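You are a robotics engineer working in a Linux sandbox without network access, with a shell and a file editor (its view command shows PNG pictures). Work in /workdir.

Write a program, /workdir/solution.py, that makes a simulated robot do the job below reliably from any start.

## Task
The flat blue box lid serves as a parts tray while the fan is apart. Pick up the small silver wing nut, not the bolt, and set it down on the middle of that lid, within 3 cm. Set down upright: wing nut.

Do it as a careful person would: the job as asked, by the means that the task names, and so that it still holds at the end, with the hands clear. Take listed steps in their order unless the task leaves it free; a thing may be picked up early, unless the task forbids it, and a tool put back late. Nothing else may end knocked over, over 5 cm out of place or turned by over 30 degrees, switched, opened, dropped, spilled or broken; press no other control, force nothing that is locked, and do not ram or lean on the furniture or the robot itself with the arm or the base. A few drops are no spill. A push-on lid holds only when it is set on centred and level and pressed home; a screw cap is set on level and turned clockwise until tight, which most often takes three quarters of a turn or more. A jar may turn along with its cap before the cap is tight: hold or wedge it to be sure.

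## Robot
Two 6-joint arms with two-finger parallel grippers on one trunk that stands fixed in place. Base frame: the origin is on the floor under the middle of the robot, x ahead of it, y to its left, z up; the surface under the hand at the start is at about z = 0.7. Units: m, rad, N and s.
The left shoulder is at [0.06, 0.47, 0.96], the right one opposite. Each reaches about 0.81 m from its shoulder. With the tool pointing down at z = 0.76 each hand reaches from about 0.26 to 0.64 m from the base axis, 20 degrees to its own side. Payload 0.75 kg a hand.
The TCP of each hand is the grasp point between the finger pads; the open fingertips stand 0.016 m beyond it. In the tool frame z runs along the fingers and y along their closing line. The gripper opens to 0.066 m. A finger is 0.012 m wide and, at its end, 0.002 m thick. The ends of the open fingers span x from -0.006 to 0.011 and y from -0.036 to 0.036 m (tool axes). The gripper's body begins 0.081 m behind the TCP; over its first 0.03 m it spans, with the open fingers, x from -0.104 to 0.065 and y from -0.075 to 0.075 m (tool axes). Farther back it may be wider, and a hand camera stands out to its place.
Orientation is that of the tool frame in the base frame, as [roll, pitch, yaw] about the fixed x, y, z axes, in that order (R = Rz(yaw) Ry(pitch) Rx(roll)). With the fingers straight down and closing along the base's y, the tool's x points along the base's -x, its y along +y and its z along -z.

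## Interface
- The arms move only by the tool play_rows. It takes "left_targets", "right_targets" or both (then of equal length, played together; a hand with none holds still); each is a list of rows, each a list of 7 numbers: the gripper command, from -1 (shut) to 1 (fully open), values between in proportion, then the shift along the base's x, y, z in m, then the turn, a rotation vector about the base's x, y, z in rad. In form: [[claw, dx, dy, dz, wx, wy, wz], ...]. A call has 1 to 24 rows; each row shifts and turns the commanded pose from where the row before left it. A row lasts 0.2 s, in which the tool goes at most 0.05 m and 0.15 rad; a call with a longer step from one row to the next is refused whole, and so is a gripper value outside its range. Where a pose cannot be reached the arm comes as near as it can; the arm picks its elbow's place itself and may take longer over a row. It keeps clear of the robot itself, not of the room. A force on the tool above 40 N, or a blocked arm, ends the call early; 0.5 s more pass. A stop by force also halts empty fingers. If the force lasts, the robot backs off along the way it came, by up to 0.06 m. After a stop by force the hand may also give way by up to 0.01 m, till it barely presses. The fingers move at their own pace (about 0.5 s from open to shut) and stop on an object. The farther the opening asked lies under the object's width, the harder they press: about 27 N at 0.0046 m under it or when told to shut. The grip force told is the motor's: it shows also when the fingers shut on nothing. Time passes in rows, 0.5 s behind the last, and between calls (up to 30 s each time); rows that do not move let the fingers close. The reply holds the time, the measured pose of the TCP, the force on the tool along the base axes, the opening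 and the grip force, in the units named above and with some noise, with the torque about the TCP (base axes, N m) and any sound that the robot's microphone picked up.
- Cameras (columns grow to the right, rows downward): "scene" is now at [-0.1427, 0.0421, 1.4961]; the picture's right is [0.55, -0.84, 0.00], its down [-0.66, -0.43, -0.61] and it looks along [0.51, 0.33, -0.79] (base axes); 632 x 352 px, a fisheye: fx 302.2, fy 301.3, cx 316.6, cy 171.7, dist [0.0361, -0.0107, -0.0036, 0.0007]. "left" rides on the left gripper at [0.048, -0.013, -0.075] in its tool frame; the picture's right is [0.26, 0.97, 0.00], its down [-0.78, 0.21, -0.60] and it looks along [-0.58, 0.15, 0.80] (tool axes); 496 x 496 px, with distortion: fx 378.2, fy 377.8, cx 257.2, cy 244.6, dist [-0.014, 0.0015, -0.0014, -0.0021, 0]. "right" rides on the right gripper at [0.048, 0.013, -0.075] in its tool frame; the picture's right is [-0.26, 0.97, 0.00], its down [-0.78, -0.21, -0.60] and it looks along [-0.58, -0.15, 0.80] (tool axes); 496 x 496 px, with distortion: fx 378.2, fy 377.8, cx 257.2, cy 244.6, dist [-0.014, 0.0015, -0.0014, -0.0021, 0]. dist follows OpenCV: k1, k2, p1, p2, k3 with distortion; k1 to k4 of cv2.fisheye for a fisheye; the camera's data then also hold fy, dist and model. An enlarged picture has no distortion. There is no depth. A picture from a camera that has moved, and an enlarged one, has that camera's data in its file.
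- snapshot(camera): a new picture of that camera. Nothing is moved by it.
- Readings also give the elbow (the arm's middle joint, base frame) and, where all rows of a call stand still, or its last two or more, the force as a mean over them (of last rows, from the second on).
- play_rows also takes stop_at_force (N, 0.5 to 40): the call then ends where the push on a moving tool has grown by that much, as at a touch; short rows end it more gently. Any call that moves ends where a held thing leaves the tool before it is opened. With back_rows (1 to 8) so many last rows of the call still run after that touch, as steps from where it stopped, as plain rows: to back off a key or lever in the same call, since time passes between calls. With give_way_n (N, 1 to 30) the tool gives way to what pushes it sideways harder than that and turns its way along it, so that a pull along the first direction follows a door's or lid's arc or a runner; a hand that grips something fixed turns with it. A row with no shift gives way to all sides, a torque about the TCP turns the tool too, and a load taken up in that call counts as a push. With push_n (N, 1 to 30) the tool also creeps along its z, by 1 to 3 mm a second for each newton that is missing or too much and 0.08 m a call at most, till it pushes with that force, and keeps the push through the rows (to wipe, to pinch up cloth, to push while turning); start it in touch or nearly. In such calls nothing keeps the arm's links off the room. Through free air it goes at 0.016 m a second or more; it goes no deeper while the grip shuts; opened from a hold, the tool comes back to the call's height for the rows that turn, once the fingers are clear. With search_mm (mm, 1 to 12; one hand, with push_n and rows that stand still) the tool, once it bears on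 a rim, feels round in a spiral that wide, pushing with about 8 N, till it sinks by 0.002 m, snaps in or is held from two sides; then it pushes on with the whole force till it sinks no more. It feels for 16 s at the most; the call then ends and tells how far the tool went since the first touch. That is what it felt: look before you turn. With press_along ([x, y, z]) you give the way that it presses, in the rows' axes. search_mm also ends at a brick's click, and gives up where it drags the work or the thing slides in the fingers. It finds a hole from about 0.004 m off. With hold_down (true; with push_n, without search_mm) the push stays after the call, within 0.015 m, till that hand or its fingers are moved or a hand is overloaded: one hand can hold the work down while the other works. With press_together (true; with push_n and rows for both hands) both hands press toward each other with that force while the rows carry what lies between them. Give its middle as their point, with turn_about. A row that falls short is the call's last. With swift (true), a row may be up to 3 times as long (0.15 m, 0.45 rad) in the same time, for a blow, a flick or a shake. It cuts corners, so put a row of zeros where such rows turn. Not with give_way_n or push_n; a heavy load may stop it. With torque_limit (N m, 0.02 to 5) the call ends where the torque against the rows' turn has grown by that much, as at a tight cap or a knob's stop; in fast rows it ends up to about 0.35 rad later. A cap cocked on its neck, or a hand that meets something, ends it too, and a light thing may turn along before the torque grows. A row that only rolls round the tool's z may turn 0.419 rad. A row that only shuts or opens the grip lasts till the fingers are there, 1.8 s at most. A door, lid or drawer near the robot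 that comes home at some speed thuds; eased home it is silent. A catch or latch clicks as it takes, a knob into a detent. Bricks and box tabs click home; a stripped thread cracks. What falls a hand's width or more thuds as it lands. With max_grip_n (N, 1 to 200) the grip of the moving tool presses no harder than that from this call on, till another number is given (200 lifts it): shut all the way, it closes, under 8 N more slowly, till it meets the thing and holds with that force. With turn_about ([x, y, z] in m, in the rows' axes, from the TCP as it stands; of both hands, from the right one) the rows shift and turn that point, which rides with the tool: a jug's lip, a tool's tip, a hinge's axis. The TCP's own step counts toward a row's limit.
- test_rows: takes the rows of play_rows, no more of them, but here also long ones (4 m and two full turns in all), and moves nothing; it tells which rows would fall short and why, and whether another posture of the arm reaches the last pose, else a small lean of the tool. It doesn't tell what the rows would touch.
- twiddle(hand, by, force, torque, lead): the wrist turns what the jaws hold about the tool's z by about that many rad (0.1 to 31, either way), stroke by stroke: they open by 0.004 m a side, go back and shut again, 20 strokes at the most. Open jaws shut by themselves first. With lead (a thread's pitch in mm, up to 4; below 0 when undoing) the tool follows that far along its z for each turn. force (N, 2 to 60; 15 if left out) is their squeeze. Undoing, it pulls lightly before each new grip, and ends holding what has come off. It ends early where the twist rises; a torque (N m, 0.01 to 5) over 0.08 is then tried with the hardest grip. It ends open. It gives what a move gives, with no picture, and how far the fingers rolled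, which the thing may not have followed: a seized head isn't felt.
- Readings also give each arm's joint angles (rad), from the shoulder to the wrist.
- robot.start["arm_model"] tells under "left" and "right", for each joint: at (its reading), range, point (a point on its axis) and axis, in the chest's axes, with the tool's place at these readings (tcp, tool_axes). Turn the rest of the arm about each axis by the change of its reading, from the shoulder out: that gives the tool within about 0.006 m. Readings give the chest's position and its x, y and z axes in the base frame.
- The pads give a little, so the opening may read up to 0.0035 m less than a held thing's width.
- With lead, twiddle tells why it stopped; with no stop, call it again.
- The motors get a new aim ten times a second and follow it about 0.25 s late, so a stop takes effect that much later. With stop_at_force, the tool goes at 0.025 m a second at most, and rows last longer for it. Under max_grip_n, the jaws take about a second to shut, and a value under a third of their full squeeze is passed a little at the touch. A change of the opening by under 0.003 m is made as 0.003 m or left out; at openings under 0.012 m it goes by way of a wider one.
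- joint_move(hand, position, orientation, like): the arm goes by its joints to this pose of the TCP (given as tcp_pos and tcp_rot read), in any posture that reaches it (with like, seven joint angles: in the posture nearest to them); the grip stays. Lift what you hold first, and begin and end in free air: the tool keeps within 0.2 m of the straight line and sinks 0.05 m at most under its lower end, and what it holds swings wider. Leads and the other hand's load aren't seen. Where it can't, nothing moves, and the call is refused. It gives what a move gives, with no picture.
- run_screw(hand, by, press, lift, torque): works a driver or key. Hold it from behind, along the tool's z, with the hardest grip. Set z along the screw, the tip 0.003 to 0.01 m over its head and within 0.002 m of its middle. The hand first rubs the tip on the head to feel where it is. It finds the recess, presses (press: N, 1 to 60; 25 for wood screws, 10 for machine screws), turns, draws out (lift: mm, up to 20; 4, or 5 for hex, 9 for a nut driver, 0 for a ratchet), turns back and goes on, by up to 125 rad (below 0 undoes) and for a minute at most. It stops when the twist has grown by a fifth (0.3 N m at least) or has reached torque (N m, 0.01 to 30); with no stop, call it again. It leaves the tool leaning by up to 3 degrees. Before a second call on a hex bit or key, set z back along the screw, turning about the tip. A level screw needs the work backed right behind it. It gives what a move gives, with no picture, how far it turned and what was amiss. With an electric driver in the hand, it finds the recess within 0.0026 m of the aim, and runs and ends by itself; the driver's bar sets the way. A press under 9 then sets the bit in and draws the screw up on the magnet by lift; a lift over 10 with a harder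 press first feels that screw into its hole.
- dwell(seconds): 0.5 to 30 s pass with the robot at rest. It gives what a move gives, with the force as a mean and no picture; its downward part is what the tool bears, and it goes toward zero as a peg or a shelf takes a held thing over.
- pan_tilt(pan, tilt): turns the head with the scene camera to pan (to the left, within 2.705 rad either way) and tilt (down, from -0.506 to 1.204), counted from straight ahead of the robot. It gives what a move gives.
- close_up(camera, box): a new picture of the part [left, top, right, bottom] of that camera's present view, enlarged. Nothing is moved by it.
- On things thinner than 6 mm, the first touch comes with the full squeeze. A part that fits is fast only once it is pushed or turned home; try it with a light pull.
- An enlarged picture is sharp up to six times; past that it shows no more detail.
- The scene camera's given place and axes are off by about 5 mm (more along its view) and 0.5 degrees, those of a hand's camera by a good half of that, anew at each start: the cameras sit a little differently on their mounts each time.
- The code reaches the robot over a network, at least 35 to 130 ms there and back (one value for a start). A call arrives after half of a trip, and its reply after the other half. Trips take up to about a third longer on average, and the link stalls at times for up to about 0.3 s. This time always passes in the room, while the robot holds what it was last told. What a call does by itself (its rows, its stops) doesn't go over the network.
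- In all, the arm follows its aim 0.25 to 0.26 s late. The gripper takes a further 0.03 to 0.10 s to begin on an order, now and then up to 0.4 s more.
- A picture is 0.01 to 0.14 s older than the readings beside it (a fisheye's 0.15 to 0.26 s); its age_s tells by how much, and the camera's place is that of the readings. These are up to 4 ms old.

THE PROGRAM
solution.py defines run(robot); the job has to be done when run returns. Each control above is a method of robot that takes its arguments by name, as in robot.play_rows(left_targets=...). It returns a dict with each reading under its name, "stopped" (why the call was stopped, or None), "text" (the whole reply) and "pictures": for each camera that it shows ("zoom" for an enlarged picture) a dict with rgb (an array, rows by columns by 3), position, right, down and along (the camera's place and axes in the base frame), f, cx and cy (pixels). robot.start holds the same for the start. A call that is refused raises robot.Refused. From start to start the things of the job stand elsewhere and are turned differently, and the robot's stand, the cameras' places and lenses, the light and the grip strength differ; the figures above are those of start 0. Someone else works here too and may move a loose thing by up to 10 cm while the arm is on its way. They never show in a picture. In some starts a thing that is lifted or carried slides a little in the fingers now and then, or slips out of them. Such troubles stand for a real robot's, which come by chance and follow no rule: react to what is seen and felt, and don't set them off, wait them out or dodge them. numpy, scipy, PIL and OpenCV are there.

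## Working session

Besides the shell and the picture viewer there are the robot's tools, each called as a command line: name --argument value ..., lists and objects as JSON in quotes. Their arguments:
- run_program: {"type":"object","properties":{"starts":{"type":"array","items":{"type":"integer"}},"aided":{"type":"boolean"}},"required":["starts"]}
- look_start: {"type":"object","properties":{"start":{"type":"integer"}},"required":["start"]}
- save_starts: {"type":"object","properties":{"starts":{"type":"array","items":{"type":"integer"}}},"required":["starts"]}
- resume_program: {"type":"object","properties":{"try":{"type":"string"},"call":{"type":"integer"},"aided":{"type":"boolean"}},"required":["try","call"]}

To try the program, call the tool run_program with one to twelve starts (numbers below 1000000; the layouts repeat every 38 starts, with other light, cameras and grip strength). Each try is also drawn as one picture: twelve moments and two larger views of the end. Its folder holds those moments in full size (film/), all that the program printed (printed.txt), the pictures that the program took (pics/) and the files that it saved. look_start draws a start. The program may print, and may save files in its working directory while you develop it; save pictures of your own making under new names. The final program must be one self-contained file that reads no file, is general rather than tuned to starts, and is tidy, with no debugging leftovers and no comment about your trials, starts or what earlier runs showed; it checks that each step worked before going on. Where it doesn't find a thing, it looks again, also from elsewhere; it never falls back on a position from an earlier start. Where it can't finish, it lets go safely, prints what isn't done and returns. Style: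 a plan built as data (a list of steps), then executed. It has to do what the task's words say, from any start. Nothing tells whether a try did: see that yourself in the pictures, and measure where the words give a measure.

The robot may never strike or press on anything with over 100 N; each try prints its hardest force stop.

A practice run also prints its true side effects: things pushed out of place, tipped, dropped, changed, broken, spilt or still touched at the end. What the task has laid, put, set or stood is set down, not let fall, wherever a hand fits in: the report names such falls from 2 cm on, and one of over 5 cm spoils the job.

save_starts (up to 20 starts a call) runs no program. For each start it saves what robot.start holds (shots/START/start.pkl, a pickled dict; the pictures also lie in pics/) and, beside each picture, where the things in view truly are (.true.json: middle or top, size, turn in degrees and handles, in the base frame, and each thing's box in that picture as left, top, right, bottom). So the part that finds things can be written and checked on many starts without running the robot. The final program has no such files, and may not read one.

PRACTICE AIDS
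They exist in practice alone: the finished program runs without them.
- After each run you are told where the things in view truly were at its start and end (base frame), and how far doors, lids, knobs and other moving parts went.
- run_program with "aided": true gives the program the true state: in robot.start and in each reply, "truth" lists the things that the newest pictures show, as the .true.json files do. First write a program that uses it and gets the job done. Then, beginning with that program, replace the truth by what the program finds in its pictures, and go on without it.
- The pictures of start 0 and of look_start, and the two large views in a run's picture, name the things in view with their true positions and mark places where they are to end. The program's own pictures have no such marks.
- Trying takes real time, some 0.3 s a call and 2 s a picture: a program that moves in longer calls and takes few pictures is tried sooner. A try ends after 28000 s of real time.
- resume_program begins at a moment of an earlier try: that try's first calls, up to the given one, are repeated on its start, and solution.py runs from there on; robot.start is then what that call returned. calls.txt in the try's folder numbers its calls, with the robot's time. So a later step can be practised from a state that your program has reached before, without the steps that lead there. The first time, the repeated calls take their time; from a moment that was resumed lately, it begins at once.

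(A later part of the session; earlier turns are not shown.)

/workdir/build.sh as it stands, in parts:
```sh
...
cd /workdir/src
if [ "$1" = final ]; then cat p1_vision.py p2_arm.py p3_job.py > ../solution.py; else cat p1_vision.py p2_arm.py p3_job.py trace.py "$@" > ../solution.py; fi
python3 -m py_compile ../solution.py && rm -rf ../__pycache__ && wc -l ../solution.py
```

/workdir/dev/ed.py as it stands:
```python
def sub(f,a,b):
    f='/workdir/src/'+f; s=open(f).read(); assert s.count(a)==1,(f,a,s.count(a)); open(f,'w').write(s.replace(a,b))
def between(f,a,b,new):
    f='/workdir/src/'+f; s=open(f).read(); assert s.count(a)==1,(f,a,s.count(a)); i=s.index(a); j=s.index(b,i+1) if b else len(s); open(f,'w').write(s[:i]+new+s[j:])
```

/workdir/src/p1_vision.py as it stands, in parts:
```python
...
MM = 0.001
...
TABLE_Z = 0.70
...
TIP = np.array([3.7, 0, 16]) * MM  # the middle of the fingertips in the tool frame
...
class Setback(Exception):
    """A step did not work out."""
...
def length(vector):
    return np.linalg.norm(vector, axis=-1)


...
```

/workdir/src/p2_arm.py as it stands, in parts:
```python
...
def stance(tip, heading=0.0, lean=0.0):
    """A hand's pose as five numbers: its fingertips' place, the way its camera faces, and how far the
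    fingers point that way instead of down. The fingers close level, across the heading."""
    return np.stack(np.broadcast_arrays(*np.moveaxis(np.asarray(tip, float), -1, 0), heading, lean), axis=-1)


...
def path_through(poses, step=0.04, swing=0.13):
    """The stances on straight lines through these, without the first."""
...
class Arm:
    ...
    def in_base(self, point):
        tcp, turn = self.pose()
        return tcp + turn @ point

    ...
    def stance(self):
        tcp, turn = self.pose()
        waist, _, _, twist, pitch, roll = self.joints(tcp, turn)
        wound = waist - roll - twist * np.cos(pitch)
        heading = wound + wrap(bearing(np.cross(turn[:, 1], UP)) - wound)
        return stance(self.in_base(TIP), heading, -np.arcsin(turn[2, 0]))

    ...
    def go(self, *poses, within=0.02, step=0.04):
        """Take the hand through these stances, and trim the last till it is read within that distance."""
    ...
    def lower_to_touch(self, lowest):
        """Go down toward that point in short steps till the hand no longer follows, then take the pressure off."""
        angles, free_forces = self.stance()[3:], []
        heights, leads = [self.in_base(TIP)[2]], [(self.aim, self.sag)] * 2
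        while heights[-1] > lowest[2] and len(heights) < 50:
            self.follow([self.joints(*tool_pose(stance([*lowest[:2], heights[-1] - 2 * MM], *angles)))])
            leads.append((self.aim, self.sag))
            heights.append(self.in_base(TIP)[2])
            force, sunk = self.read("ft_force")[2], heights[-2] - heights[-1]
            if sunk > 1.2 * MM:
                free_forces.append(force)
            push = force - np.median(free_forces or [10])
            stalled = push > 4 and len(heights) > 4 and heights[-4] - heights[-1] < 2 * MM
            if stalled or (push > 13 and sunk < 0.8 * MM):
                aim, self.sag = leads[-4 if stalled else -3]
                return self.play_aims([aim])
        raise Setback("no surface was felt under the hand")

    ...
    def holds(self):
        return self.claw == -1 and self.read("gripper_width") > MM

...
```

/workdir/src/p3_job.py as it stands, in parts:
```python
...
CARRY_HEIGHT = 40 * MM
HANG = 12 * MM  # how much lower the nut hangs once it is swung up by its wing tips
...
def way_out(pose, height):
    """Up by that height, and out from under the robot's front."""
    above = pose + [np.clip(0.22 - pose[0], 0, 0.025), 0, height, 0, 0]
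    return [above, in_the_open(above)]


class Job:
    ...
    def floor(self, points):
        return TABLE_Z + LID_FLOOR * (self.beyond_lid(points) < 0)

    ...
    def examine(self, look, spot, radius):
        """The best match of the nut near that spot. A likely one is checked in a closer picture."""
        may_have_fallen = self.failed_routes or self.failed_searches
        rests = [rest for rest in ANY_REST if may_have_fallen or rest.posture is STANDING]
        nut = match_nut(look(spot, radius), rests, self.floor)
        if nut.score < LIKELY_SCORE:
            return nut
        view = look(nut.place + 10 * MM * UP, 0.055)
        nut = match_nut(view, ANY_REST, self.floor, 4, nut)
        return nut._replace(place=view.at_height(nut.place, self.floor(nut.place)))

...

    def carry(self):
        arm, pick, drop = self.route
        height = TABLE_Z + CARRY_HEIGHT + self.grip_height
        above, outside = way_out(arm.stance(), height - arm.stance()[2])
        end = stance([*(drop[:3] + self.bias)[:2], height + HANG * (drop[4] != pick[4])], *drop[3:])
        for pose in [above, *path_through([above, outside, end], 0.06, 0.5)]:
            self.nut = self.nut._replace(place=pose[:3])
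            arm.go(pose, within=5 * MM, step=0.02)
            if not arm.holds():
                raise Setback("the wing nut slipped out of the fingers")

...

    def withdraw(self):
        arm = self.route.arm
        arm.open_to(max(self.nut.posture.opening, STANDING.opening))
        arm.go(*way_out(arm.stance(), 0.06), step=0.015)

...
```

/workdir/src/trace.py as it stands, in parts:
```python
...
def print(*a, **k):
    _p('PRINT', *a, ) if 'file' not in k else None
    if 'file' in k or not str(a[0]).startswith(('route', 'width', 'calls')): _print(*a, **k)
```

run_program --starts '[96,92,95,98,99,100,101,102,103,104,105,106]' --aided true

```text
start 96: the program ran to its end; ended at 75 s after 63 calls; force stops 0; side effects: none; picture: runs/025_start96/film.png
truly, at the start (base frame, m): box lid middle [0.319, 0.067, 0.712], turned 3.0 degrees; paint brush middle [0.51, -0.28, 0.708], turned 5.0 degrees; bolt middle [0.4, -0.17, 0.709], turned -90.0 degrees; sponge middle [0.63, -0.115, 0.716]; washing up bowl middle [0.74, 0.14, 0.775], turned -90.0 degrees; third rim clip of the small front guard middle [0.815, -0.393, 0.779], turned to 70.0 degrees (shut 0.0, open 70.0)
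truly, at the end (base frame, m): wing nut middle [0.324, 0.063, 0.729], turned 83.0 degrees; box lid middle [0.324, 0.068, 0.712], turned 3.0 degrees; fourth rim clip of the small front guard middle [0.597, -0.473, 0.779], turned to 70.0 degrees (shut 0.0, open 70.0); paint brush middle [0.51, -0.28, 0.708], turned 5.0 degrees; bolt middle [0.4, -0.17, 0.709], turned -90.0 degrees
truly, parts that move: third rim clip of the small front guard turns from 0 (shut) to 70 (open) degrees: 70 at the start, 70 to 70 on the way, 70 at the end; fourth rim clip of the small front guard turns from 0 (shut) to 70 (open) degrees: 70 at the start, 70 to 70 on the way, 70 at the end
Done: the wing nut stands 6 mm from the middle of the lid.

start 92: the program ran to its end; ended at 137 s after 113 calls; force stops 0; side effects: none; picture: runs/025_start92/film.png
truly, at the start (base frame, m): box lid middle [0.407, 0.108, 0.712], turned -140.0 degrees; bolt middle [0.5, -0.22, 0.709], turned -90.0 degrees; paint brush middle [0.61, -0.33, 0.708], turned 5.0 degrees; sponge middle [0.73, -0.165, 0.716]
truly, at the end (base frame, m): wing nut middle [0.408, 0.104, 0.729], turned -167.0 degrees; box lid middle [0.409, 0.103, 0.712], turned -139.0 degrees; bolt middle [0.5, -0.22, 0.709], turned -90.0 degrees; paint brush middle [0.61, -0.33, 0.708], turned 5.0 degrees; fourth rim clip of the small front guard middle [0.697, -0.523, 0.779], turned to 70.0 degrees (shut 0.0, open 70.0)
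truly, parts that move: fourth rim clip of the small front guard turns from 0 (shut) to 70 (open) degrees: 70 at the start, 70 to 70 on the way, 70 at the end
Done: the wing nut stands 2 mm from the middle of the lid.

start 95: the program ran to its end; ended at 73 s after 60 calls; force stops 0; side effects: none; picture: runs/025_start95/film.png
truly, at the start (base frame, m): wing nut middle [0.403, -0.214, 0.71], turned -76.0 degrees; box lid middle [0.338, 0.045, 0.712], turned -88.0 degrees; bolt middle [0.45, -0.22, 0.709], turned -90.0 degrees; paint brush middle [0.56, -0.33, 0.708], turned 5.0 degrees; washing up bowl middle [0.79, 0.09, 0.775], turned -90.0 degrees; sponge middle [0.68, -0.165, 0.716]; fourth rim clip of the small front guard middle [0.647, -0.523, 0.779], turned to 70.0 degrees (shut 0.0, open 70.0)
truly, at the end (base frame, m): wing nut middle [0.343, 0.045, 0.729], turned -105.0 degrees; box lid middle [0.338, 0.045, 0.712], turned -88.0 degrees; bolt middle [0.45, -0.22, 0.709], turned -90.0 degrees; paint brush middle [0.56, -0.33, 0.708], turned 5.0 degrees; fourth rim clip of the small front guard middle [0.647, -0.523, 0.779], turned to 70.0 degrees (shut 0.0, open 70.0)
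truly, parts that move: fourth rim clip of the small front guard turns from 0 (shut) to 70 (open) degrees: 70 at the start, 70 to 70 on the way, 70 at the end
Done: the wing nut stands 4 mm from the middle of the lid.

start 98: the program ran to its end; ended at 140 s after 131 calls; force stops 0; side effects: none; picture: runs/025_start98/film.png
truly, at the start (base frame, m): wing nut middle [0.438, -0.151, 0.71], turned -89.0 degrees; box lid middle [0.376, 0.152, 0.712], turned -71.0 degrees; bolt middle [0.5, -0.17, 0.709], turned -90.0 degrees; paint brush middle [0.61, -0.28, 0.708], turned 5.0 degrees; sponge middle [0.73, -0.115, 0.716]
truly, at the end (base frame, m): wing nut middle [0.38, 0.153, 0.729], turned -97.0 degrees; box lid middle [0.376, 0.151, 0.712], turned -71.0 degrees; bolt middle [0.5, -0.17, 0.709], turned -90.0 degrees; paint brush middle [0.61, -0.28, 0.708], turned 5.0 degrees; fourth rim clip of the small front guard middle [0.697, -0.473, 0.779], turned to 70.0 degrees (shut 0.0, open 70.0)
truly, parts that move: fourth rim clip of the small front guard turns from 0 (shut) to 70 (open) degrees: 70 at the start, 70 to 70 on the way, 70 at the end
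Done: the wing nut stands 3 mm from the middle of the lid.

start 99: the program ran to its end; ended at 110 s after 84 calls; force stops 0; side effects: none; picture: runs/025_start99/film.png
truly, at the start (base frame, m): wing nut middle [0.362, -0.101, 0.71], turned -89.0 degrees; box lid middle [0.397, 0.131, 0.712], turned -18.0 degrees; bolt middle [0.5, -0.12, 0.709], turned -90.0 degrees; paint brush middle [0.61, -0.23, 0.708], turned 5.0 degrees; fourth rim clip of the small front guard middle [0.697, -0.423, 0.779], turned to 70.0 degrees (shut 0.0, open 70.0); washing up bowl middle [0.84, 0.19, 0.775], turned -90.0 degrees
truly, at the end (base frame, m): wing nut middle [0.397, 0.126, 0.729], turned -91.0 degrees; box lid middle [0.397, 0.131, 0.712], turned -18.0 degrees; fourth rim clip of the small front guard middle [0.697, -0.423, 0.779], turned to 70.0 degrees (shut 0.0, open 70.0); paint brush middle [0.61, -0.23, 0.708], turned 5.0 degrees; bolt middle [0.5, -0.12, 0.709], turned -90.0 degrees
truly, parts that move: fourth rim clip of the small front guard turns from 0 (shut) to 70 (open) degrees: 70 at the start, 70 to 70 on the way, 70 at the end
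Could not hover over the wing nut: the wing nut is not where it was.
Done: the wing nut stands 6 mm from the middle of the lid.

start 100: the program ran to its end; ended at 166 s after 132 calls; force stops 0; side effects: none; picture: runs/025_start100/film.png
truly, at the start (base frame, m): box lid middle [0.368, 0.147, 0.712], turned -87.0 degrees; bolt middle [0.45, -0.17, 0.709], turned -90.0 degrees; paint brush middle [0.56, -0.28, 0.708], turned 5.0 degrees; sponge middle [0.68, -0.115, 0.716]
truly, at the end (base frame, m): wing nut middle [0.368, 0.145, 0.729], turned -50.0 degrees; box lid middle [0.37, 0.148, 0.712], turned -86.0 degrees; paint brush middle [0.56, -0.28, 0.708], turned 5.0 degrees; bolt middle [0.45, -0.17, 0.709], turned -90.0 degrees; fourth rim clip of the small front guard middle [0.647, -0.473, 0.779], turned to 70.0 degrees (shut 0.0, open 70.0)
truly, parts that move: fourth rim clip of the small front guard turns from 0 (shut) to 70 (open) degrees: 70 at the start, 70 to 70 on the way, 70 at the end
Could not come nearer: the wing nut is not where it was.
Done: the wing nut stands 6 mm from the middle of the lid.

start 101: the program ran to its end; ended at 410 s after 297 calls; force stops 0; side effects: none; picture: runs/025_start101/film.png
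truly, at the start (base frame, m): box lid middle [0.433, 0.089, 0.712], turned 96.0 degrees; bolt middle [0.5, -0.17, 0.709], turned -90.0 degrees; paint brush middle [0.61, -0.28, 0.708], turned 5.0 degrees; sponge middle [0.73, -0.115, 0.716]
truly, at the end (base frame, m): wing nut middle [0.429, 0.09, 0.729], turned 173.0 degrees; box lid middle [0.43, 0.087, 0.712], turned 96.0 degrees; bolt middle [0.5, -0.17, 0.709], turned -90.0 degrees; paint brush middle [0.61, -0.28, 0.708], turned 5.0 degrees; fourth rim clip of the small front guard middle [0.697, -0.473, 0.779], turned to 70.0 degrees (shut 0.0, open 70.0)
truly, parts that move: fourth rim clip of the small front guard turns from 0 (shut) to 70 (open) degrees: 70 at the start, 70 to 70 on the way, 70 at the end
Could not find the wing nut: the wing nut was not found.
Done: the wing nut stands 3 mm from the middle of the lid.

start 102: the program ran to its end; ended at 131 s after 112 calls; force stops 0; side effects: none; picture: runs/025_start102/film.png
truly, at the start (base frame, m): wing nut middle [0.329, -0.152, 0.71], turned 39.0 degrees; box lid middle [0.463, 0.052, 0.712], turned -7.0 degrees; bolt middle [0.55, -0.17, 0.709], turned -90.0 degrees; paint brush middle [0.66, -0.28, 0.708], turned 5.0 degrees
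truly, at the end (base frame, m): wing nut middle [0.462, 0.053, 0.729], turned 120.0 degrees; box lid middle [0.463, 0.052, 0.712], turned -7.0 degrees; bolt middle [0.55, -0.17, 0.709], turned -90.0 degrees; paint brush middle [0.66, -0.28, 0.708], turned 5.0 degrees; fourth rim clip of the small front guard middle [0.747, -0.473, 0.779], turned to 70.0 degrees (shut 0.0, open 70.0)
truly, parts that move: fourth rim clip of the small front guard turns from 0 (shut) to 70 (open) degrees: 70 at the start, 70 to 70 on the way, 70 at the end
Done: the wing nut stands 0 mm from the middle of the lid.

start 103: the program ran to its end; ended at 176 s after 142 calls; force stops 0; side effects: none; picture: runs/025_start103/film.png
truly, at the start (base frame, m): wing nut middle [0.425, -0.044, 0.71], turned 5.0 degrees; box lid middle [0.366, 0.205, 0.712], turned -3.0 degrees; bolt middle [0.5, -0.12, 0.709], turned -90.0 degrees; paint brush middle [0.61, -0.23, 0.708], turned 5.0 degrees; washing up bowl middle [0.84, 0.19, 0.775], turned -90.0 degrees
truly, at the end (base frame, m): wing nut middle [0.371, 0.206, 0.729], turned 15.0 degrees; box lid middle [0.366, 0.205, 0.712], turned -3.0 degrees; fourth rim clip of the small front guard middle [0.697, -0.423, 0.779], turned to 70.0 degrees (shut 0.0, open 70.0); paint brush middle [0.61, -0.23, 0.708], turned 5.0 degrees; bolt middle [0.5, -0.12, 0.709], turned -90.0 degrees
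truly, parts that move: fourth rim clip of the small front guard turns from 0 (shut) to 70 (open) degrees: 70 at the start, 70 to 70 on the way, 70 at the end
Could not hover over the wing nut: the wing nut is not where it was.
Done: the wing nut stands 4 mm from the middle of the lid.

start 104: the program ran to its end; ended at 183 s after 147 calls; force stops 0; side effects: none; picture: runs/025_start104/film.png
truly, at the start (base frame, m): wing nut middle [0.312, -0.074, 0.71], turned 9.0 degrees; box lid middle [0.324, 0.235, 0.712], turned -176.0 degrees; bolt middle [0.45, -0.12, 0.709], turned -90.0 degrees; washing up bowl middle [0.79, 0.19, 0.775], turned -90.0 degrees; paint brush middle [0.56, -0.23, 0.708], turned 5.0 degrees
truly, at the end (base frame, m): wing nut middle [0.328, 0.238, 0.729], turned 13.0 degrees; box lid middle [0.324, 0.235, 0.712], turned -176.0 degrees; fourth rim clip of the small front guard middle [0.647, -0.423, 0.779], turned to 70.0 degrees (shut 0.0, open 70.0); paint brush middle [0.56, -0.23, 0.708], turned 5.0 degrees; bolt middle [0.45, -0.12, 0.709], turned -90.0 degrees
truly, parts that move: fourth rim clip of the small front guard turns from 0 (shut) to 70 (open) degrees: 70 at the start, 70 to 70 on the way, 70 at the end
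Could not hover over the wing nut: the wing nut is not where it was.
Done: the wing nut stands 4 mm from the middle of the lid.

start 105: the program ran to its end; ended at 75 s after 65 calls; force stops 0; side effects: none; picture: runs/025_start105/film.png
truly, at the start (base frame, m): box lid middle [0.333, 0.088, 0.712], turned -116.0 degrees; bolt middle [0.4, -0.22, 0.709], turned -90.0 degrees; paint brush middle [0.51, -0.33, 0.708], turned 5.0 degrees; sponge middle [0.63, -0.165, 0.716]; washing up bowl middle [0.74, 0.09, 0.775], turned -90.0 degrees; fourth rim clip of the small front guard middle [0.597, -0.523, 0.779], turned to 70.0 degrees (shut 0.0, open 70.0)
truly, at the end (base frame, m): wing nut middle [0.333, 0.079, 0.729], turned -91.0 degrees; box lid middle [0.331, 0.088, 0.712], turned -116.0 degrees; paint brush middle [0.51, -0.33, 0.708], turned 5.0 degrees; bolt middle [0.4, -0.22, 0.709], turned -90.0 degrees; sponge middle [0.63, -0.165, 0.716]
truly, parts that move: fourth rim clip of the small front guard turns from 0 (shut) to 70 (open) degrees: 70 at the start, 70 to 70 on the way, 70 at the end
Done: the wing nut stands 9 mm from the middle of the lid.

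start 106: the program ran to its end; ended at 140 s after 116 calls; force stops 0; side effects: none; picture: runs/025_start106/film.png
truly, at the start (base frame, m): box lid middle [0.454, 0.122, 0.712], turned -87.0 degrees; bolt middle [0.45, -0.17, 0.709], turned -90.0 degrees; paint brush middle [0.56, -0.28, 0.708], turned 5.0 degrees; sponge middle [0.68, -0.115, 0.716]; washing up bowl middle [0.79, 0.14, 0.775], turned -90.0 degrees
truly, at the end (base frame, m): wing nut middle [0.453, 0.119, 0.729], turned -44.0 degrees; box lid middle [0.454, 0.122, 0.712], turned -87.0 degrees; paint brush middle [0.56, -0.28, 0.708], turned 5.0 degrees; bolt middle [0.45, -0.17, 0.709], turned -90.0 degrees; fourth rim clip of the small front guard middle [0.647, -0.473, 0.779], turned to 70.0 degrees (shut 0.0, open 70.0)
truly, parts that move: fourth rim clip of the small front guard turns from 0 (shut) to 70 (open) degrees: 70 at the start, 70 to 70 on the way, 70 at the end
Could not come nearer: the wing nut is not where it was.
Done: the wing nut stands 4 mm from the middle of the lid.
```

```bash
cd /workdir; grep -n "!!\|== find the w\| nut \|route\|true" runs/025_start101/trace.txt | cut -c1-170 | head -70; grep -c UNEXP runs/025_*/printed.txt
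```

```text
4:                     true box lid [0.433, 0.089, 0.712] 96.0 0
5:                     true bolt [0.5, -0.17, 0.709] -90.0 0
10:== find the wing nut #7
11:   #8 nut 0.58 [ 273.3 -159.4   -4.1] P0 yaw 100 tilt 1.3 px/mm 2.0 cpu 1.4 ([0.268, -0.159, 0.71], 99.0, 0)
12:   #9 nut 0.61 [ 275.5 -160.3   -8.5] P0 yaw 100 tilt 1.3 px/mm 1.9 cpu 5.2 ([0.268, -0.159, 0.71], 99.0, 0)
14:== choose a hand and a route #9
17:   route right (0.271 -0.159 h-80 l0) -> (0.360 -0.020 h-90 l0) 
18:PRINT route right (0.271 -0.159 h-80 l0) -> (0.360 -0.020 h-90 l0) 
21:                     true wing nut [0.268, -0.159, 0.71] 99.0 0
24:== hover over the wing nut #14
26:   #16 nut 0.58 [ 264.7 -152.7   -0.4] P0 yaw 94 tilt 3.3 px/mm 3.7 cpu 0.4 ([0.268, -0.159, 0.71], 99.0, 0)
29:   #18 nut 0.63 [ 266.7 -154.9    1.9] P0 yaw 94 tilt 0.4 px/mm 6.1 cpu 0.3 ([0.268, -0.159, 0.71], 99.0, 0)
32:   #20 nut 0.62 [ 267.3 -155.9    1.1] P0 yaw 94 tilt 0.9 px/mm 5.8 cpu 0.4 ([0.268, -0.159, 0.71], 99.0, 0)
33:== put the fingers round the wing nut #20
46:   #33 nut 0.65 [ 267.9 -156.9    0.8] P0 yaw 94 tilt 1.7 px/mm 5.6 cpu 0.4 ([0.268, -0.159, 0.71], 99.0, 0)
49:                     true wing nut [0.267, -0.159, 0.71] 100.0 0
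53:                     true wing nut [0.266, -0.161, 0.747] 100.0 1
55:                     true wing nut [0.302, -0.159, 0.749] 99.0 0
57:                     true wing nut [0.319, -0.115, 0.751] 98.0 0
59:                     true wing nut [0.337, -0.069, 0.747] 96.0 1
61:                     true wing nut [0.357, -0.022, 0.748] 94.0 1
64:                     true wing nut [0.357, -0.021, 0.746] 94.0 1
66:                     true wing nut [0.355, -0.022, 0.743] 94.0 1
68:                     true wing nut [0.356, -0.022, 0.742] 94.0 1
70:                     true wing nut [0.356, -0.021, 0.741] 94.0 1
72:                     true wing nut [0.356, -0.022, 0.739] 94.0 1
74:                     true wing nut [0.356, -0.022, 0.735] 94.0 1
76:                     true wing nut [0.355, -0.022, 0.733] 94.0 1
78:                     true wing nut [0.355, -0.021, 0.73] 94.0 1
81:                     true wing nut [0.356, -0.021, 0.729] 94.0 1
83:                     true wing nut [0.356, -0.02, 0.729] 94.0 1
87:                     true wing nut [0.352, -0.021, 0.729] 94.0 0
88:                     true box lid [0.429, 0.088, 0.712] 96.0 0
95:== find the wing nut #56
96:   #57 nut 0.62 [360.3 -20.4  13.9] P0 yaw 95 tilt 0.9 px/mm 1.8 cpu 1.6 ([0.352, -0.021, 0.729], 94.0, 0)
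97:   #58 nut 0.63 [362.6 -20.5  10.2] P0 yaw 94 tilt 0.3 px/mm 1.9 cpu 5.8 ([0.352, -0.021, 0.729], 94.0, 0)
99:== choose a hand and a route #58
102:   route left (0.357 -0.021 h94 l-10) -> (0.433 0.088 h90 l-10) 
103:PRINT route left (0.357 -0.021 h94 l-10) -> (0.433 0.088 h90 l-10) 
108:== hover over the wing nut #63
112:   #67 nut 0.67 [355.5 -20.6  13. ] P0 yaw 89 tilt 6.5 px/mm 3.5 cpu 0.4 ([0.352, -0.021, 0.729], 94.0, 0)
116:   #70 nut 0.71 [349.2 -22.   12.8] P0 yaw 88 tilt 6.5 px/mm 5.9 cpu 0.3 ([0.352, -0.021, 0.729], 94.0, 0)
119:   #72 nut 0.64 [347.6 -23.1  13.1] P0 yaw 88 tilt 6.1 px/mm 5.9 cpu 0.4 ([0.352, -0.021, 0.729], 94.0, 0)
120:== put the fingers round the wing nut #72
130:                     true box lid [0.429, 0.087, 0.712] 96.0 0
132:   #83 nut 0.62 [346.1 -24.1  13.4] P0 yaw 88 tilt 6.3 px/mm 5.8 cpu 0.3 ([0.352, -0.021, 0.729], 94.0, 0)
142:                     true box lid [0.429, 0.088, 0.712] 96.0 0
144:                     true wing nut [0.352, -0.02, 0.729] 94.0 0
148:   #97 nut 0.62 [345.7 -23.8  14.2] P0 yaw 88 tilt 6.1 px/mm 5.6 cpu 0.3 ([0.352, -0.02, 0.729], 94.0, 0)
151:                     true wing nut [0.354, -0.02, 0.729] 95.0 4
152:                     true box lid [0.428, 0.088, 0.712] 96.0 0
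156:                     true wing nut [0.351, -0.017, 0.743] 95.0 6
158:                     true wing nut [0.353, -0.021, 0.752] 95.0 6
160:                     true wing nut [0.38, 0.015, 0.747] 95.0 5
162:                     true wing nut [0.404, 0.051, 0.751] 96.0 5
164:                     true wing nut [0.433, 0.087, 0.752] 97.0 5
167:                     true wing nut [0.428, 0.087, 0.75] 96.0 5
169:                     true wing nut [0.43, 0.088, 0.749] 97.0 5
171:                     true wing nut [0.429, 0.089, 0.75] 96.0 5
174:                     true wing nut [0.391, 0.08, 0.726] 133.0 90
181:== find the wing nut #111
182:   #112 nut 0.26 [402.5  85.1  19.7] P0 yaw 6 tilt 3.2 px/mm 1.9 cpu 1.5 ([0.391, 0.08, 0.726], 133.0, 90)
183:   #113 nut 0.31 [ 518.  -292.2    1.5] P0 yaw -8 tilt 1.0 px/mm 1.7 cpu 1.4 ([0.391, 0.08, 0.726], 133.0, 90)
184:   #114 nut 0.30 [ 517.4 -292.3    1.8] P0 yaw 1 tilt 3.4 px/mm 1.6 cpu 7.5 ([0.391, 0.08, 0.726], 133.0, 90)
185:   #115 nut 0.24 [543.7 341.6   0.3] P0 yaw 53 tilt 2.2 px/mm 1.7 cpu 1.6 ([0.391, 0.08, 0.726], 133.0, 90)
186:   #116 nut 0.30 [ 519.1 -292.9   -0. ] P0 yaw 171 tilt 1.9 px/mm 1.5 cpu 2.0 ([0.391, 0.08, 0.726], 133.0, 90)
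187:   #117 nut 0.29 [ 519.3 -293.2   -0.5] P0 yaw 172 tilt 1.8 px/mm 1.6 cpu 8.1 ([0.391, 0.08, 0.726], 133.0, 90)
188:   #118 nut 0.24 [ 511.3 -150.7    0.5] P0 yaw 168 tilt 2.9 px/mm 1.7 cpu 2.2 ([0.391, 0.08, 0.726], 133.0, 90)
192:   #122 nut 0.22 [170.9 -17.   -0.2] P0 yaw 4 tilt 1.6 px/mm 2.1 cpu 1.2 ([0.391, 0.08, 0.726], 133.0, 90)
195:   #125 nut 0.20 [147.2  15.9  -1.5] P0 yaw 171 tilt 0.5 px/mm 2.3 cpu 0.9 ([0.391, 0.08, 0.726], 133.0, 90)
runs/025_start100/printed.txt:0
runs/025_start101/printed.txt:0
runs/025_start102/printed.txt:0
runs/025_start103/printed.txt:0
runs/025_start104/printed.txt:0
runs/025_start105/printed.txt:0
runs/025_start106/printed.txt:0
runs/025_start92/printed.txt:0
runs/025_start95/printed.txt:0
runs/025_start96/printed.txt:0
runs/025_start98/printed.txt:0
runs/025_start99/printed.txt:0
```

```bash
cd /workdir; sed -n 119,181p runs/025_start101/trace.txt | cut -c1-200; cat runs/025_start101/printed.txt
```

```text
   #72 nut 0.64 [347.6 -23.1  13.1] P0 yaw 88 tilt 6.1 px/mm 5.9 cpu 0.4 ([0.352, -0.021, 0.729], 94.0, 0)
== put the fingers round the wing nut #72
      #73 l n2 tip [346.8 -25.9  28.8] w 30.0 F [-10.8  19.7   5.8] t 87.6  
      #74 l n2 tip [349.7 -25.9  27.1] w 30.0 F [-12.1  18.5   5.8] t 88.6  
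      #75 l n2 tip [345.1 -25.3  23.8] w 30.0 F [ 13.6 -21.6  -7.9] t 89.7  
      #76 l n2 tip [348.7 -25.2  23.7] w 30.0 F [-6.6  9.6  4.9] t 90.7  
      #77 l n2 tip [346.1 -26.3  22.2] w 30.0 F [-8.1 13.4  4.5] t 91.7  
      #78 l n2 tip [348.5 -24.8  19.4] w 30.0 F [-6.  10.1  6.1] t 92.8  
      #79 l n2 tip [348.9 -25.7  19.2] w 30.1 F [-1.7  5.   8. ] t 93.9  
      #80 l n2 tip [349.  -26.1  19. ] w 29.7 F [ 11.  -12.6  10. ] t 94.9  
      #81 l n2 tip [348.8 -26.6  18.8] w 29.7 F [ 11.2 -11.4  11. ] t 95.9  
                     true box lid [0.429, 0.087, 0.712] 96.0 0
      #82 l n1 tip [348.5 -25.7  19.3] w 30.0 F [-13.4  19.2   5.2] t 96.7  
   #83 nut 0.62 [346.1 -24.1  13.4] P0 yaw 88 tilt 6.3 px/mm 5.8 cpu 0.3 ([0.352, -0.021, 0.729], 94.0, 0)
      #84 l n2 tip [348.4 -24.4  28.7] w 30.0 F [ 13.1 -20.9  -8.6] t 98.2  
      #85 l n2 tip [345.1 -28.4  29. ] w 30.0 F [-11.4  19.2   5.3] t 99.4  
      #86 l n2 tip [347.  -26.7  28.1] w 30.0 F [-12.4  18.2   4.6] t 100.4  
      #87 l n2 tip [346.4 -28.   28.2] w 30.0 F [-0.5 -0.1  4.7] t 101.5  
      #88 l n2 tip [344.8 -26.4  24.3] w 30.0 F [-13.3  21.1   4.5] t 102.5  
      #89 l n2 tip [347.3 -27.5  22.6] w 30.0 F [-6.1 12.   4. ] t 103.6  
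      #90 l n2 tip [345.  -28.9  20. ] w 30.0 F [ 2.7 -6.2  4.6] t 104.7  
      #91 l n2 tip [346.5 -29.3  19.4] w 30.0 F [-1.  -0.2  3.1] t 105.7  
      #92 l n2 tip [347.1 -28.2  19.2] w 30.0 F [ 0.3 -1.7  4.1] t 106.8  
                     true box lid [0.429, 0.088, 0.712] 96.0 0
      #93 l n2 tip [347.1 -27.8  18.9] w 29.6 F [ 11.3 -17.1   7.3] t 107.8  
                     true wing nut [0.352, -0.02, 0.729] 94.0 0
      #94 l n2 tip [346.9 -27.9  19. ] w 30.0 F [-7.3 13.1  7.1] t 108.8  
      #95 l n2 tip [347.  -27.9  19.1] w 29.9 F [-5.7 12.4  9. ] t 109.8  
      #96 l n1 tip [347.  -27.8  18.9] w 29.8 F [ 10.9 -18.8   7.1] t 110.7  
   #97 nut 0.62 [345.7 -23.8  14.2] P0 yaw 88 tilt 6.1 px/mm 5.6 cpu 0.3 ([0.352, -0.02, 0.729], 94.0, 0)
== grip it #97
      #98 l n1 tip [348.  -26.7  18.9] w 11.7 F [ 10.7 -17.7   7.1] t 112.1  
                     true wing nut [0.354, -0.02, 0.729] 95.0 4
                     true box lid [0.428, 0.088, 0.712] 96.0 0
PRINT width 11.7 bias [-9.1 -5.7 -0. ]
== carry it #98
      #99 l n4 tip [345.3 -22.9  33.7] w 11.6 F [ 11.6 -20.7  -9.1] t 113.6  
                     true wing nut [0.351, -0.017, 0.743] 95.0 6
      #100 l n2 tip [347.8 -27.3  42.4] w 11.6 F [-13.1  21.2   2.6] t 114.7  
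                     true wing nut [0.353, -0.021, 0.752] 95.0 6
      #101 l n4 tip [374.2   9.   37.3] w 11.6 F [ 13.7 -21.   -8.4] t 116.2  
                     true wing nut [0.38, 0.015, 0.747] 95.0 5
      #102 l n4 tip [398.3  45.7  41.5] w 11.6 F [ 15.1 -17.7  -7.5] t 117.6  
                     true wing nut [0.404, 0.051, 0.751] 96.0 5
      #103 l n4 tip [427.2  82.1  41.9] w 11.6 F [ 14.3 -15.   -9.9] t 119.0  
                     true wing nut [0.433, 0.087, 0.752] 97.0 5
== set it down #103
      #104 l n2 tip [422.4  82.1  39.5] w 11.6 F [ 16.6 -15.1  -8.2] t 120.0  
                     true wing nut [0.428, 0.087, 0.75] 96.0 5
      #105 l n2 tip [423.7  83.2  39.2] w 11.6 F [-13.7  11.8   5.3] t 121.1  
                     true wing nut [0.43, 0.088, 0.749] 97.0 5
      #106 l n1 tip [423.5  83.9  40.2] w 11.6 F [ 7.2 -5.9 -7.1] t 122.0  
                     true wing nut [0.429, 0.089, 0.75] 96.0 5
== let go and withdraw #106
      #107 l n1 tip [423.4  84.   40.6] w 29.6 F [-0.1 -0.3 -7.9] t 123.0  
                     true wing nut [0.391, 0.08, 0.726] 133.0 90
      #108 l n6 tip [423.8  84.5  99. ] w 29.6 F [-1.7  2.2 -8.3] t 124.8  
== clear the view #108
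      #109 test every row is in reach
      #110 l n17 tip [359.2 411.7 266.7] w 29.6 F [15.2 -2.7  0.7] t 129.0  
== find the lid #110
   #111 lid 0.55 [432.   89.1   0. ] [0.428, 0.088, 0.712]
== find the wing nut #111
Could not find the wing nut: the wing nut was not found.
Done: the wing nut stands 3 mm from the middle of the lid.
```

```bash
cd /workdir; cat > /tmp/g.py <<'E'
import re,glob,numpy as np,collections
rows=[];free=[]
for f in sorted(glob.glob('runs/01[5-9]_*/trace.txt')+glob.glob('runs/02*_*/trace.txt')):
    step=None; tz=None; seq=[]; gh=None; nz=None
    for l in open(f):
        if l.startswith('=='):
            new=l[3:].split('#')[0].strip()
            if step=='set it down' and seq and tz is not None:
                rows.append((f.split('/')[1],tz,tilt,gz,gtz,seq,tip))
            step=new; seq=[]
        m=re.search(r'true wing nut \[(.*?)\] (\S+) (\S+)',l)
        if m: tz=float(m.group(1).split(',')[2]); tilt=m.group(3)
        m=re.search(r'#(\d+) [lr] n\d+ tip \[(.*?)\] w (\S+) F \[(.*?)\]',l)
        if m:
            tip=[float(x) for x in m.group(2).split()]; F=float(m.group(4).split()[2])
            if step.startswith('grip'): gz=tip[2]; gtz=tz
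            if step=='set it down' or step.startswith('put the f'):
                if seq and seq[-1][0]-tip[2]>1.2: free.append(F)
            seq.append((tip[2],F))
print(len(rows))
free=np.array(free); print('free',np.percentile(free,[0,5,10,20,50,90,95,99,100]))
d=[]
for r in rows:
    name,tz,tilt,gz,gtz,seq,tip=r
    if gtz is None: continue
    err=(seq[-1][0]-gz)-(tz-gtz)*1000
    d.append(err)
    if not(abs(tz-0.729)<0.0015 or abs(tz-0.710)<0.0015): print(name,tz,tilt,seq[-5:])
print(np.percentile(d,[0,1,5,50,95,99,100]))
E
python3 /tmp/g.py | cut -c1-250
```

```text
100
free [-11.6     2.9     3.6     4.2     5.3     7.2     7.9     8.931  14.5  ]
019_start73 0.737 3 [(37.0, -8.3), (37.0, 4.1), (37.8, 5.5), (37.0, 4.0), (35.2, -10.5)]
021_start88 0.725 114 [(22.6, 4.6), (21.4, 6.1), (21.3, 7.1), (20.8, 12.5), (20.9, 3.4)]
021_start88 0.733 46 [(28.0, 4.9), (27.3, 8.6), (27.0, 9.5), (27.0, 12.2), (27.0, 3.9)]
022_start90 0.733 23 [(22.5, 5.2), (22.4, 6.4), (22.4, 7.5), (22.4, 10.7), (22.4, 5.1)]
022_start91 0.725 114 [(28.8, 5.5), (28.9, 8.2), (28.6, 10.5), (28.4, 11.7), (28.4, 3.7)]
022_start94 0.733 23 [(24.4, 6.4), (23.5, 7.8), (23.5, 10.1), (23.4, 12.0), (23.8, 6.1)]
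023_start90 0.746 92 [(41.5, -7.7), (41.6, 5.5), (42.1, -8.4)]
023_start90 0.726 90 [(21.6, 6.1), (21.4, 7.2), (21.1, 9.5), (21.1, 11.0), (21.1, 6.8)]
023_start90 0.731 26 [(28.6, 9.1), (28.6, 8.5), (28.7, 9.0), (28.7, 10.8), (28.6, 8.3)]
023_start91 0.744 27 [(52.7, -6.9), (52.0, 4.5), (51.5, 5.9), (51.3, 4.4), (51.2, -10.3)]
023_start91 0.725 100 [(23.5, 6.9), (23.0, 6.3), (22.9, 7.5), (22.9, 10.7), (22.6, 7.9)]
023_start91 0.731 32 [(35.0, 7.9), (34.8, 9.6), (34.9, 7.7), (34.7, 10.3), (34.8, 6.8)]
023_start93 0.731 26 [(30.8, 6.1), (30.7, 8.1), (30.6, 8.7), (30.5, 12.6), (30.7, 5.1)]
025_start101 0.75 5 [(39.5, -8.2), (39.2, 5.3), (40.2, -7.1)]
025_start101 0.731 25 [(17.6, 8.0), (17.5, 8.6), (17.4, 9.6), (17.3, 11.2), (17.3, 8.4)]
[-16.8   -16.8    -3.695   0.3     3.88   11.105  11.6  ]
```

```bash
cd /workdir/dev; cat > /tmp/e.py <<'E'
from ed import *
sub('p2_arm.py','''            if sunk > 1.2 * MM:
                free_forces.append(force)
            push = force - np.median(free_forces or [10])
''','''            if sunk > 1.2 * MM and force > 2:
                frictions.append(force)
            push = force - np.median(frictions or [9])
''')
sub('p2_arm.py','''        """Go down toward that point in short steps till the hand no longer follows, then take the pressure off."""
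        angles, free_forces = self.stance()[3:], []
''','''        """Go down toward that point in short steps till the hand no longer follows, then take the pressure off.
        The joints' friction reads as an upward force, too, so only what comes on top of it counts."""
        angles, frictions = self.stance()[3:], []
''')
sub('p3_job.py','''        may_have_fallen = self.failed_routes or self.failed_searches
''','''        may_have_fallen = self.route or self.failed_routes or self.failed_searches
''')
between('p3_job.py','''    def carry(self):''','''    def withdraw(self):''','''    def hang(self):
        return HANG * (self.route.drop[4] != self.route.pick[4])

    def carry(self):
        """Low over the table, so that a nut that slips has no long fall."""
        arm, _, drop = self.route
        height = TABLE_Z + CARRY_HEIGHT + self.grip_height
        above, outside = way_out(arm.stance(), height - arm.stance()[2])
        end = stance([*(drop[:3] + self.bias)[:2], height + self.hang()], *drop[3:])
        for pose in [above, *path_through([above, outside, end], 0.06, 0.5)]:
            self.nut = self.nut._replace(place=pose[:3])
            arm.go(pose, within=5 * MM, step=0.02)
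            if not arm.holds():
                raise Setback("the wing nut slipped out of the fingers")

    def set_down(self):
        """A touch that comes earlier than expected is felt for once more."""
        arm, _, drop = self.route
        goal = drop[:3] + self.bias
        spot = goal if length((goal - arm.in_base(TIP))[:2]) < 10 * MM else arm.in_base(TIP)
        for _ in range(2):
            arm.lower_to_touch(np.append(spot[:2], TABLE_Z + self.grip_height - 15 * MM))
            if arm.in_base(TIP)[2] < self.floor(spot) + self.grip_height + self.hang() + 6 * MM:
                return

''')
E
PYTHONPATH=. python3 /tmp/e.py; cd ..; ./build.sh
```

```text
1078 ../solution.py
```

```bash
cd /workdir/dev; cat > an.py <<'E'
import re,glob,sys,numpy as np
for pre in sys.argv[1:]:
  for f in sorted(glob.glob('/workdir/runs/%s_*/trace.txt'%pre)):
    step=None; notes=[]; nut=None; lid0=lid=None; bolt0=bolt=None; fmax=0; routes=0; tiltmax=0; widths=[]; minsc=1; depth=[]; wrong=0
    for l in open(f):
        if l.startswith('=='): step=l[3:].split('#')[0].strip(); call=l.split('#')[1].strip()
        if l.startswith('!!'): notes.append('%s@%s:%s'%(step[:12],call,re.sub(r"Setback\(|the |wing nut ",'',l[3:].strip())[:42]))
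        if l.startswith('PRINT route'): routes+=1
        m=re.search(r'PRINT width (\S+)',l)
        if m: widths.append(m.group(1))
        m=re.search(r'true (wing nut|box lid|bolt) \[(.*?)\] (\S+) (\S+)',l)
        if m:
            p=np.array([float(x) for x in m.group(2).split(',')])*1000
            if m.group(1)=='wing nut':
                if nut is not None and step.startswith('let go') and (nut[2]-p[2]>1.5 or np.linalg.norm(nut-p)>5): notes.append('RELEASE moved %s'%(p-nut))
                if nut is not None and step.startswith(('come d','put the','grip')) and np.linalg.norm(nut-p)>4: notes.append('%s moved %s'%(step[:8],p-nut))
                nut=p; tiltmax=max(tiltmax,float(m.group(4)))
            elif m.group(1)=='box lid': lid=p; lid0=p if lid0 is None else lid0
            else: bolt=p; bolt0=p if bolt0 is None else bolt0
        m=re.search(r'#(\d+) [lr] n\d+ tip \[(.*?)\] w (\S+) F \[(.*?)\]',l)
        if m: fmax=max(fmax,float(m.group(4).split()[2]))
        m=re.search(r'#\d+ nut (\S+)',l)
        if m and not step.startswith('find'): minsc=min(minsc,float(m.group(1))) if float(m.group(1))>0.38 else minsc
    print(f.split('/')[3][4:],'r%d'%routes,'w',','.join(widths),'miss %.0f'%np.linalg.norm((nut-lid)[:2]),'lid %.0f'%np.linalg.norm(lid-lid0),'bolt %.0f'%np.linalg.norm(bolt-bolt0) if bolt is not None and np.linalg.norm(bolt-bolt0)>0.5 else '','F%.0f tilt%.0f sc%.2f'%(fmax,tiltmax,minsc),' | '.join(notes))
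E
python3 an.py 025
```

```text
start100 r3 w 11.6,11.6 miss 4 lid 2  F18 tilt4 sc0.58 come nearer@16:'is not where it was') | RELEASE moved [ 8. -4.  0.]
start101 r4 w 11.6,11.7,36.5,11.6 miss 3 lid 4  F19 tilt90 sc0.50 RELEASE moved [-38.  -9. -24.] | find the win@111:'was not found') | RELEASE moved [ 1.  7. -2.]
start102 r2 w 11.5,11.5 miss 1 lid 0  F16 tilt2 sc0.60 
start103 r3 w 11.6,11.6 miss 5 lid 0  F15 tilt2 sc0.60 hover over t@17:'is not where it was')
start104 r3 w 11.8,11.8 miss 5 lid 0  F16 tilt4 sc0.44 hover over t@15:'is not where it was') | grip it moved [ 1. -5.  0.]
start105 r1 w 11.5 miss 9 lid 2  F19 tilt5 sc0.48 
start106 r2 w 11.8 miss 3 lid 0  F13 tilt3 sc0.46 come nearer@40:'is not where it was')
start92 r2 w 11.7,11.5 miss 1 lid 5  F16 tilt5 sc0.58 RELEASE moved [ 1. -5.  0.]
start95 r1 w 11.6 miss 5 lid 0  F13 tilt1 sc0.49 
start96 r1 w 11.8 miss 5 lid 5  F17 tilt6 sc0.46 
start98 r2 w 11.8,11.8 miss 4 lid 1  F14 tilt1 sc0.52 
start99 r2 w 11.7 miss 5 lid 0  F11 tilt1 sc0.57 hover over t@14:'is not where it was')
```

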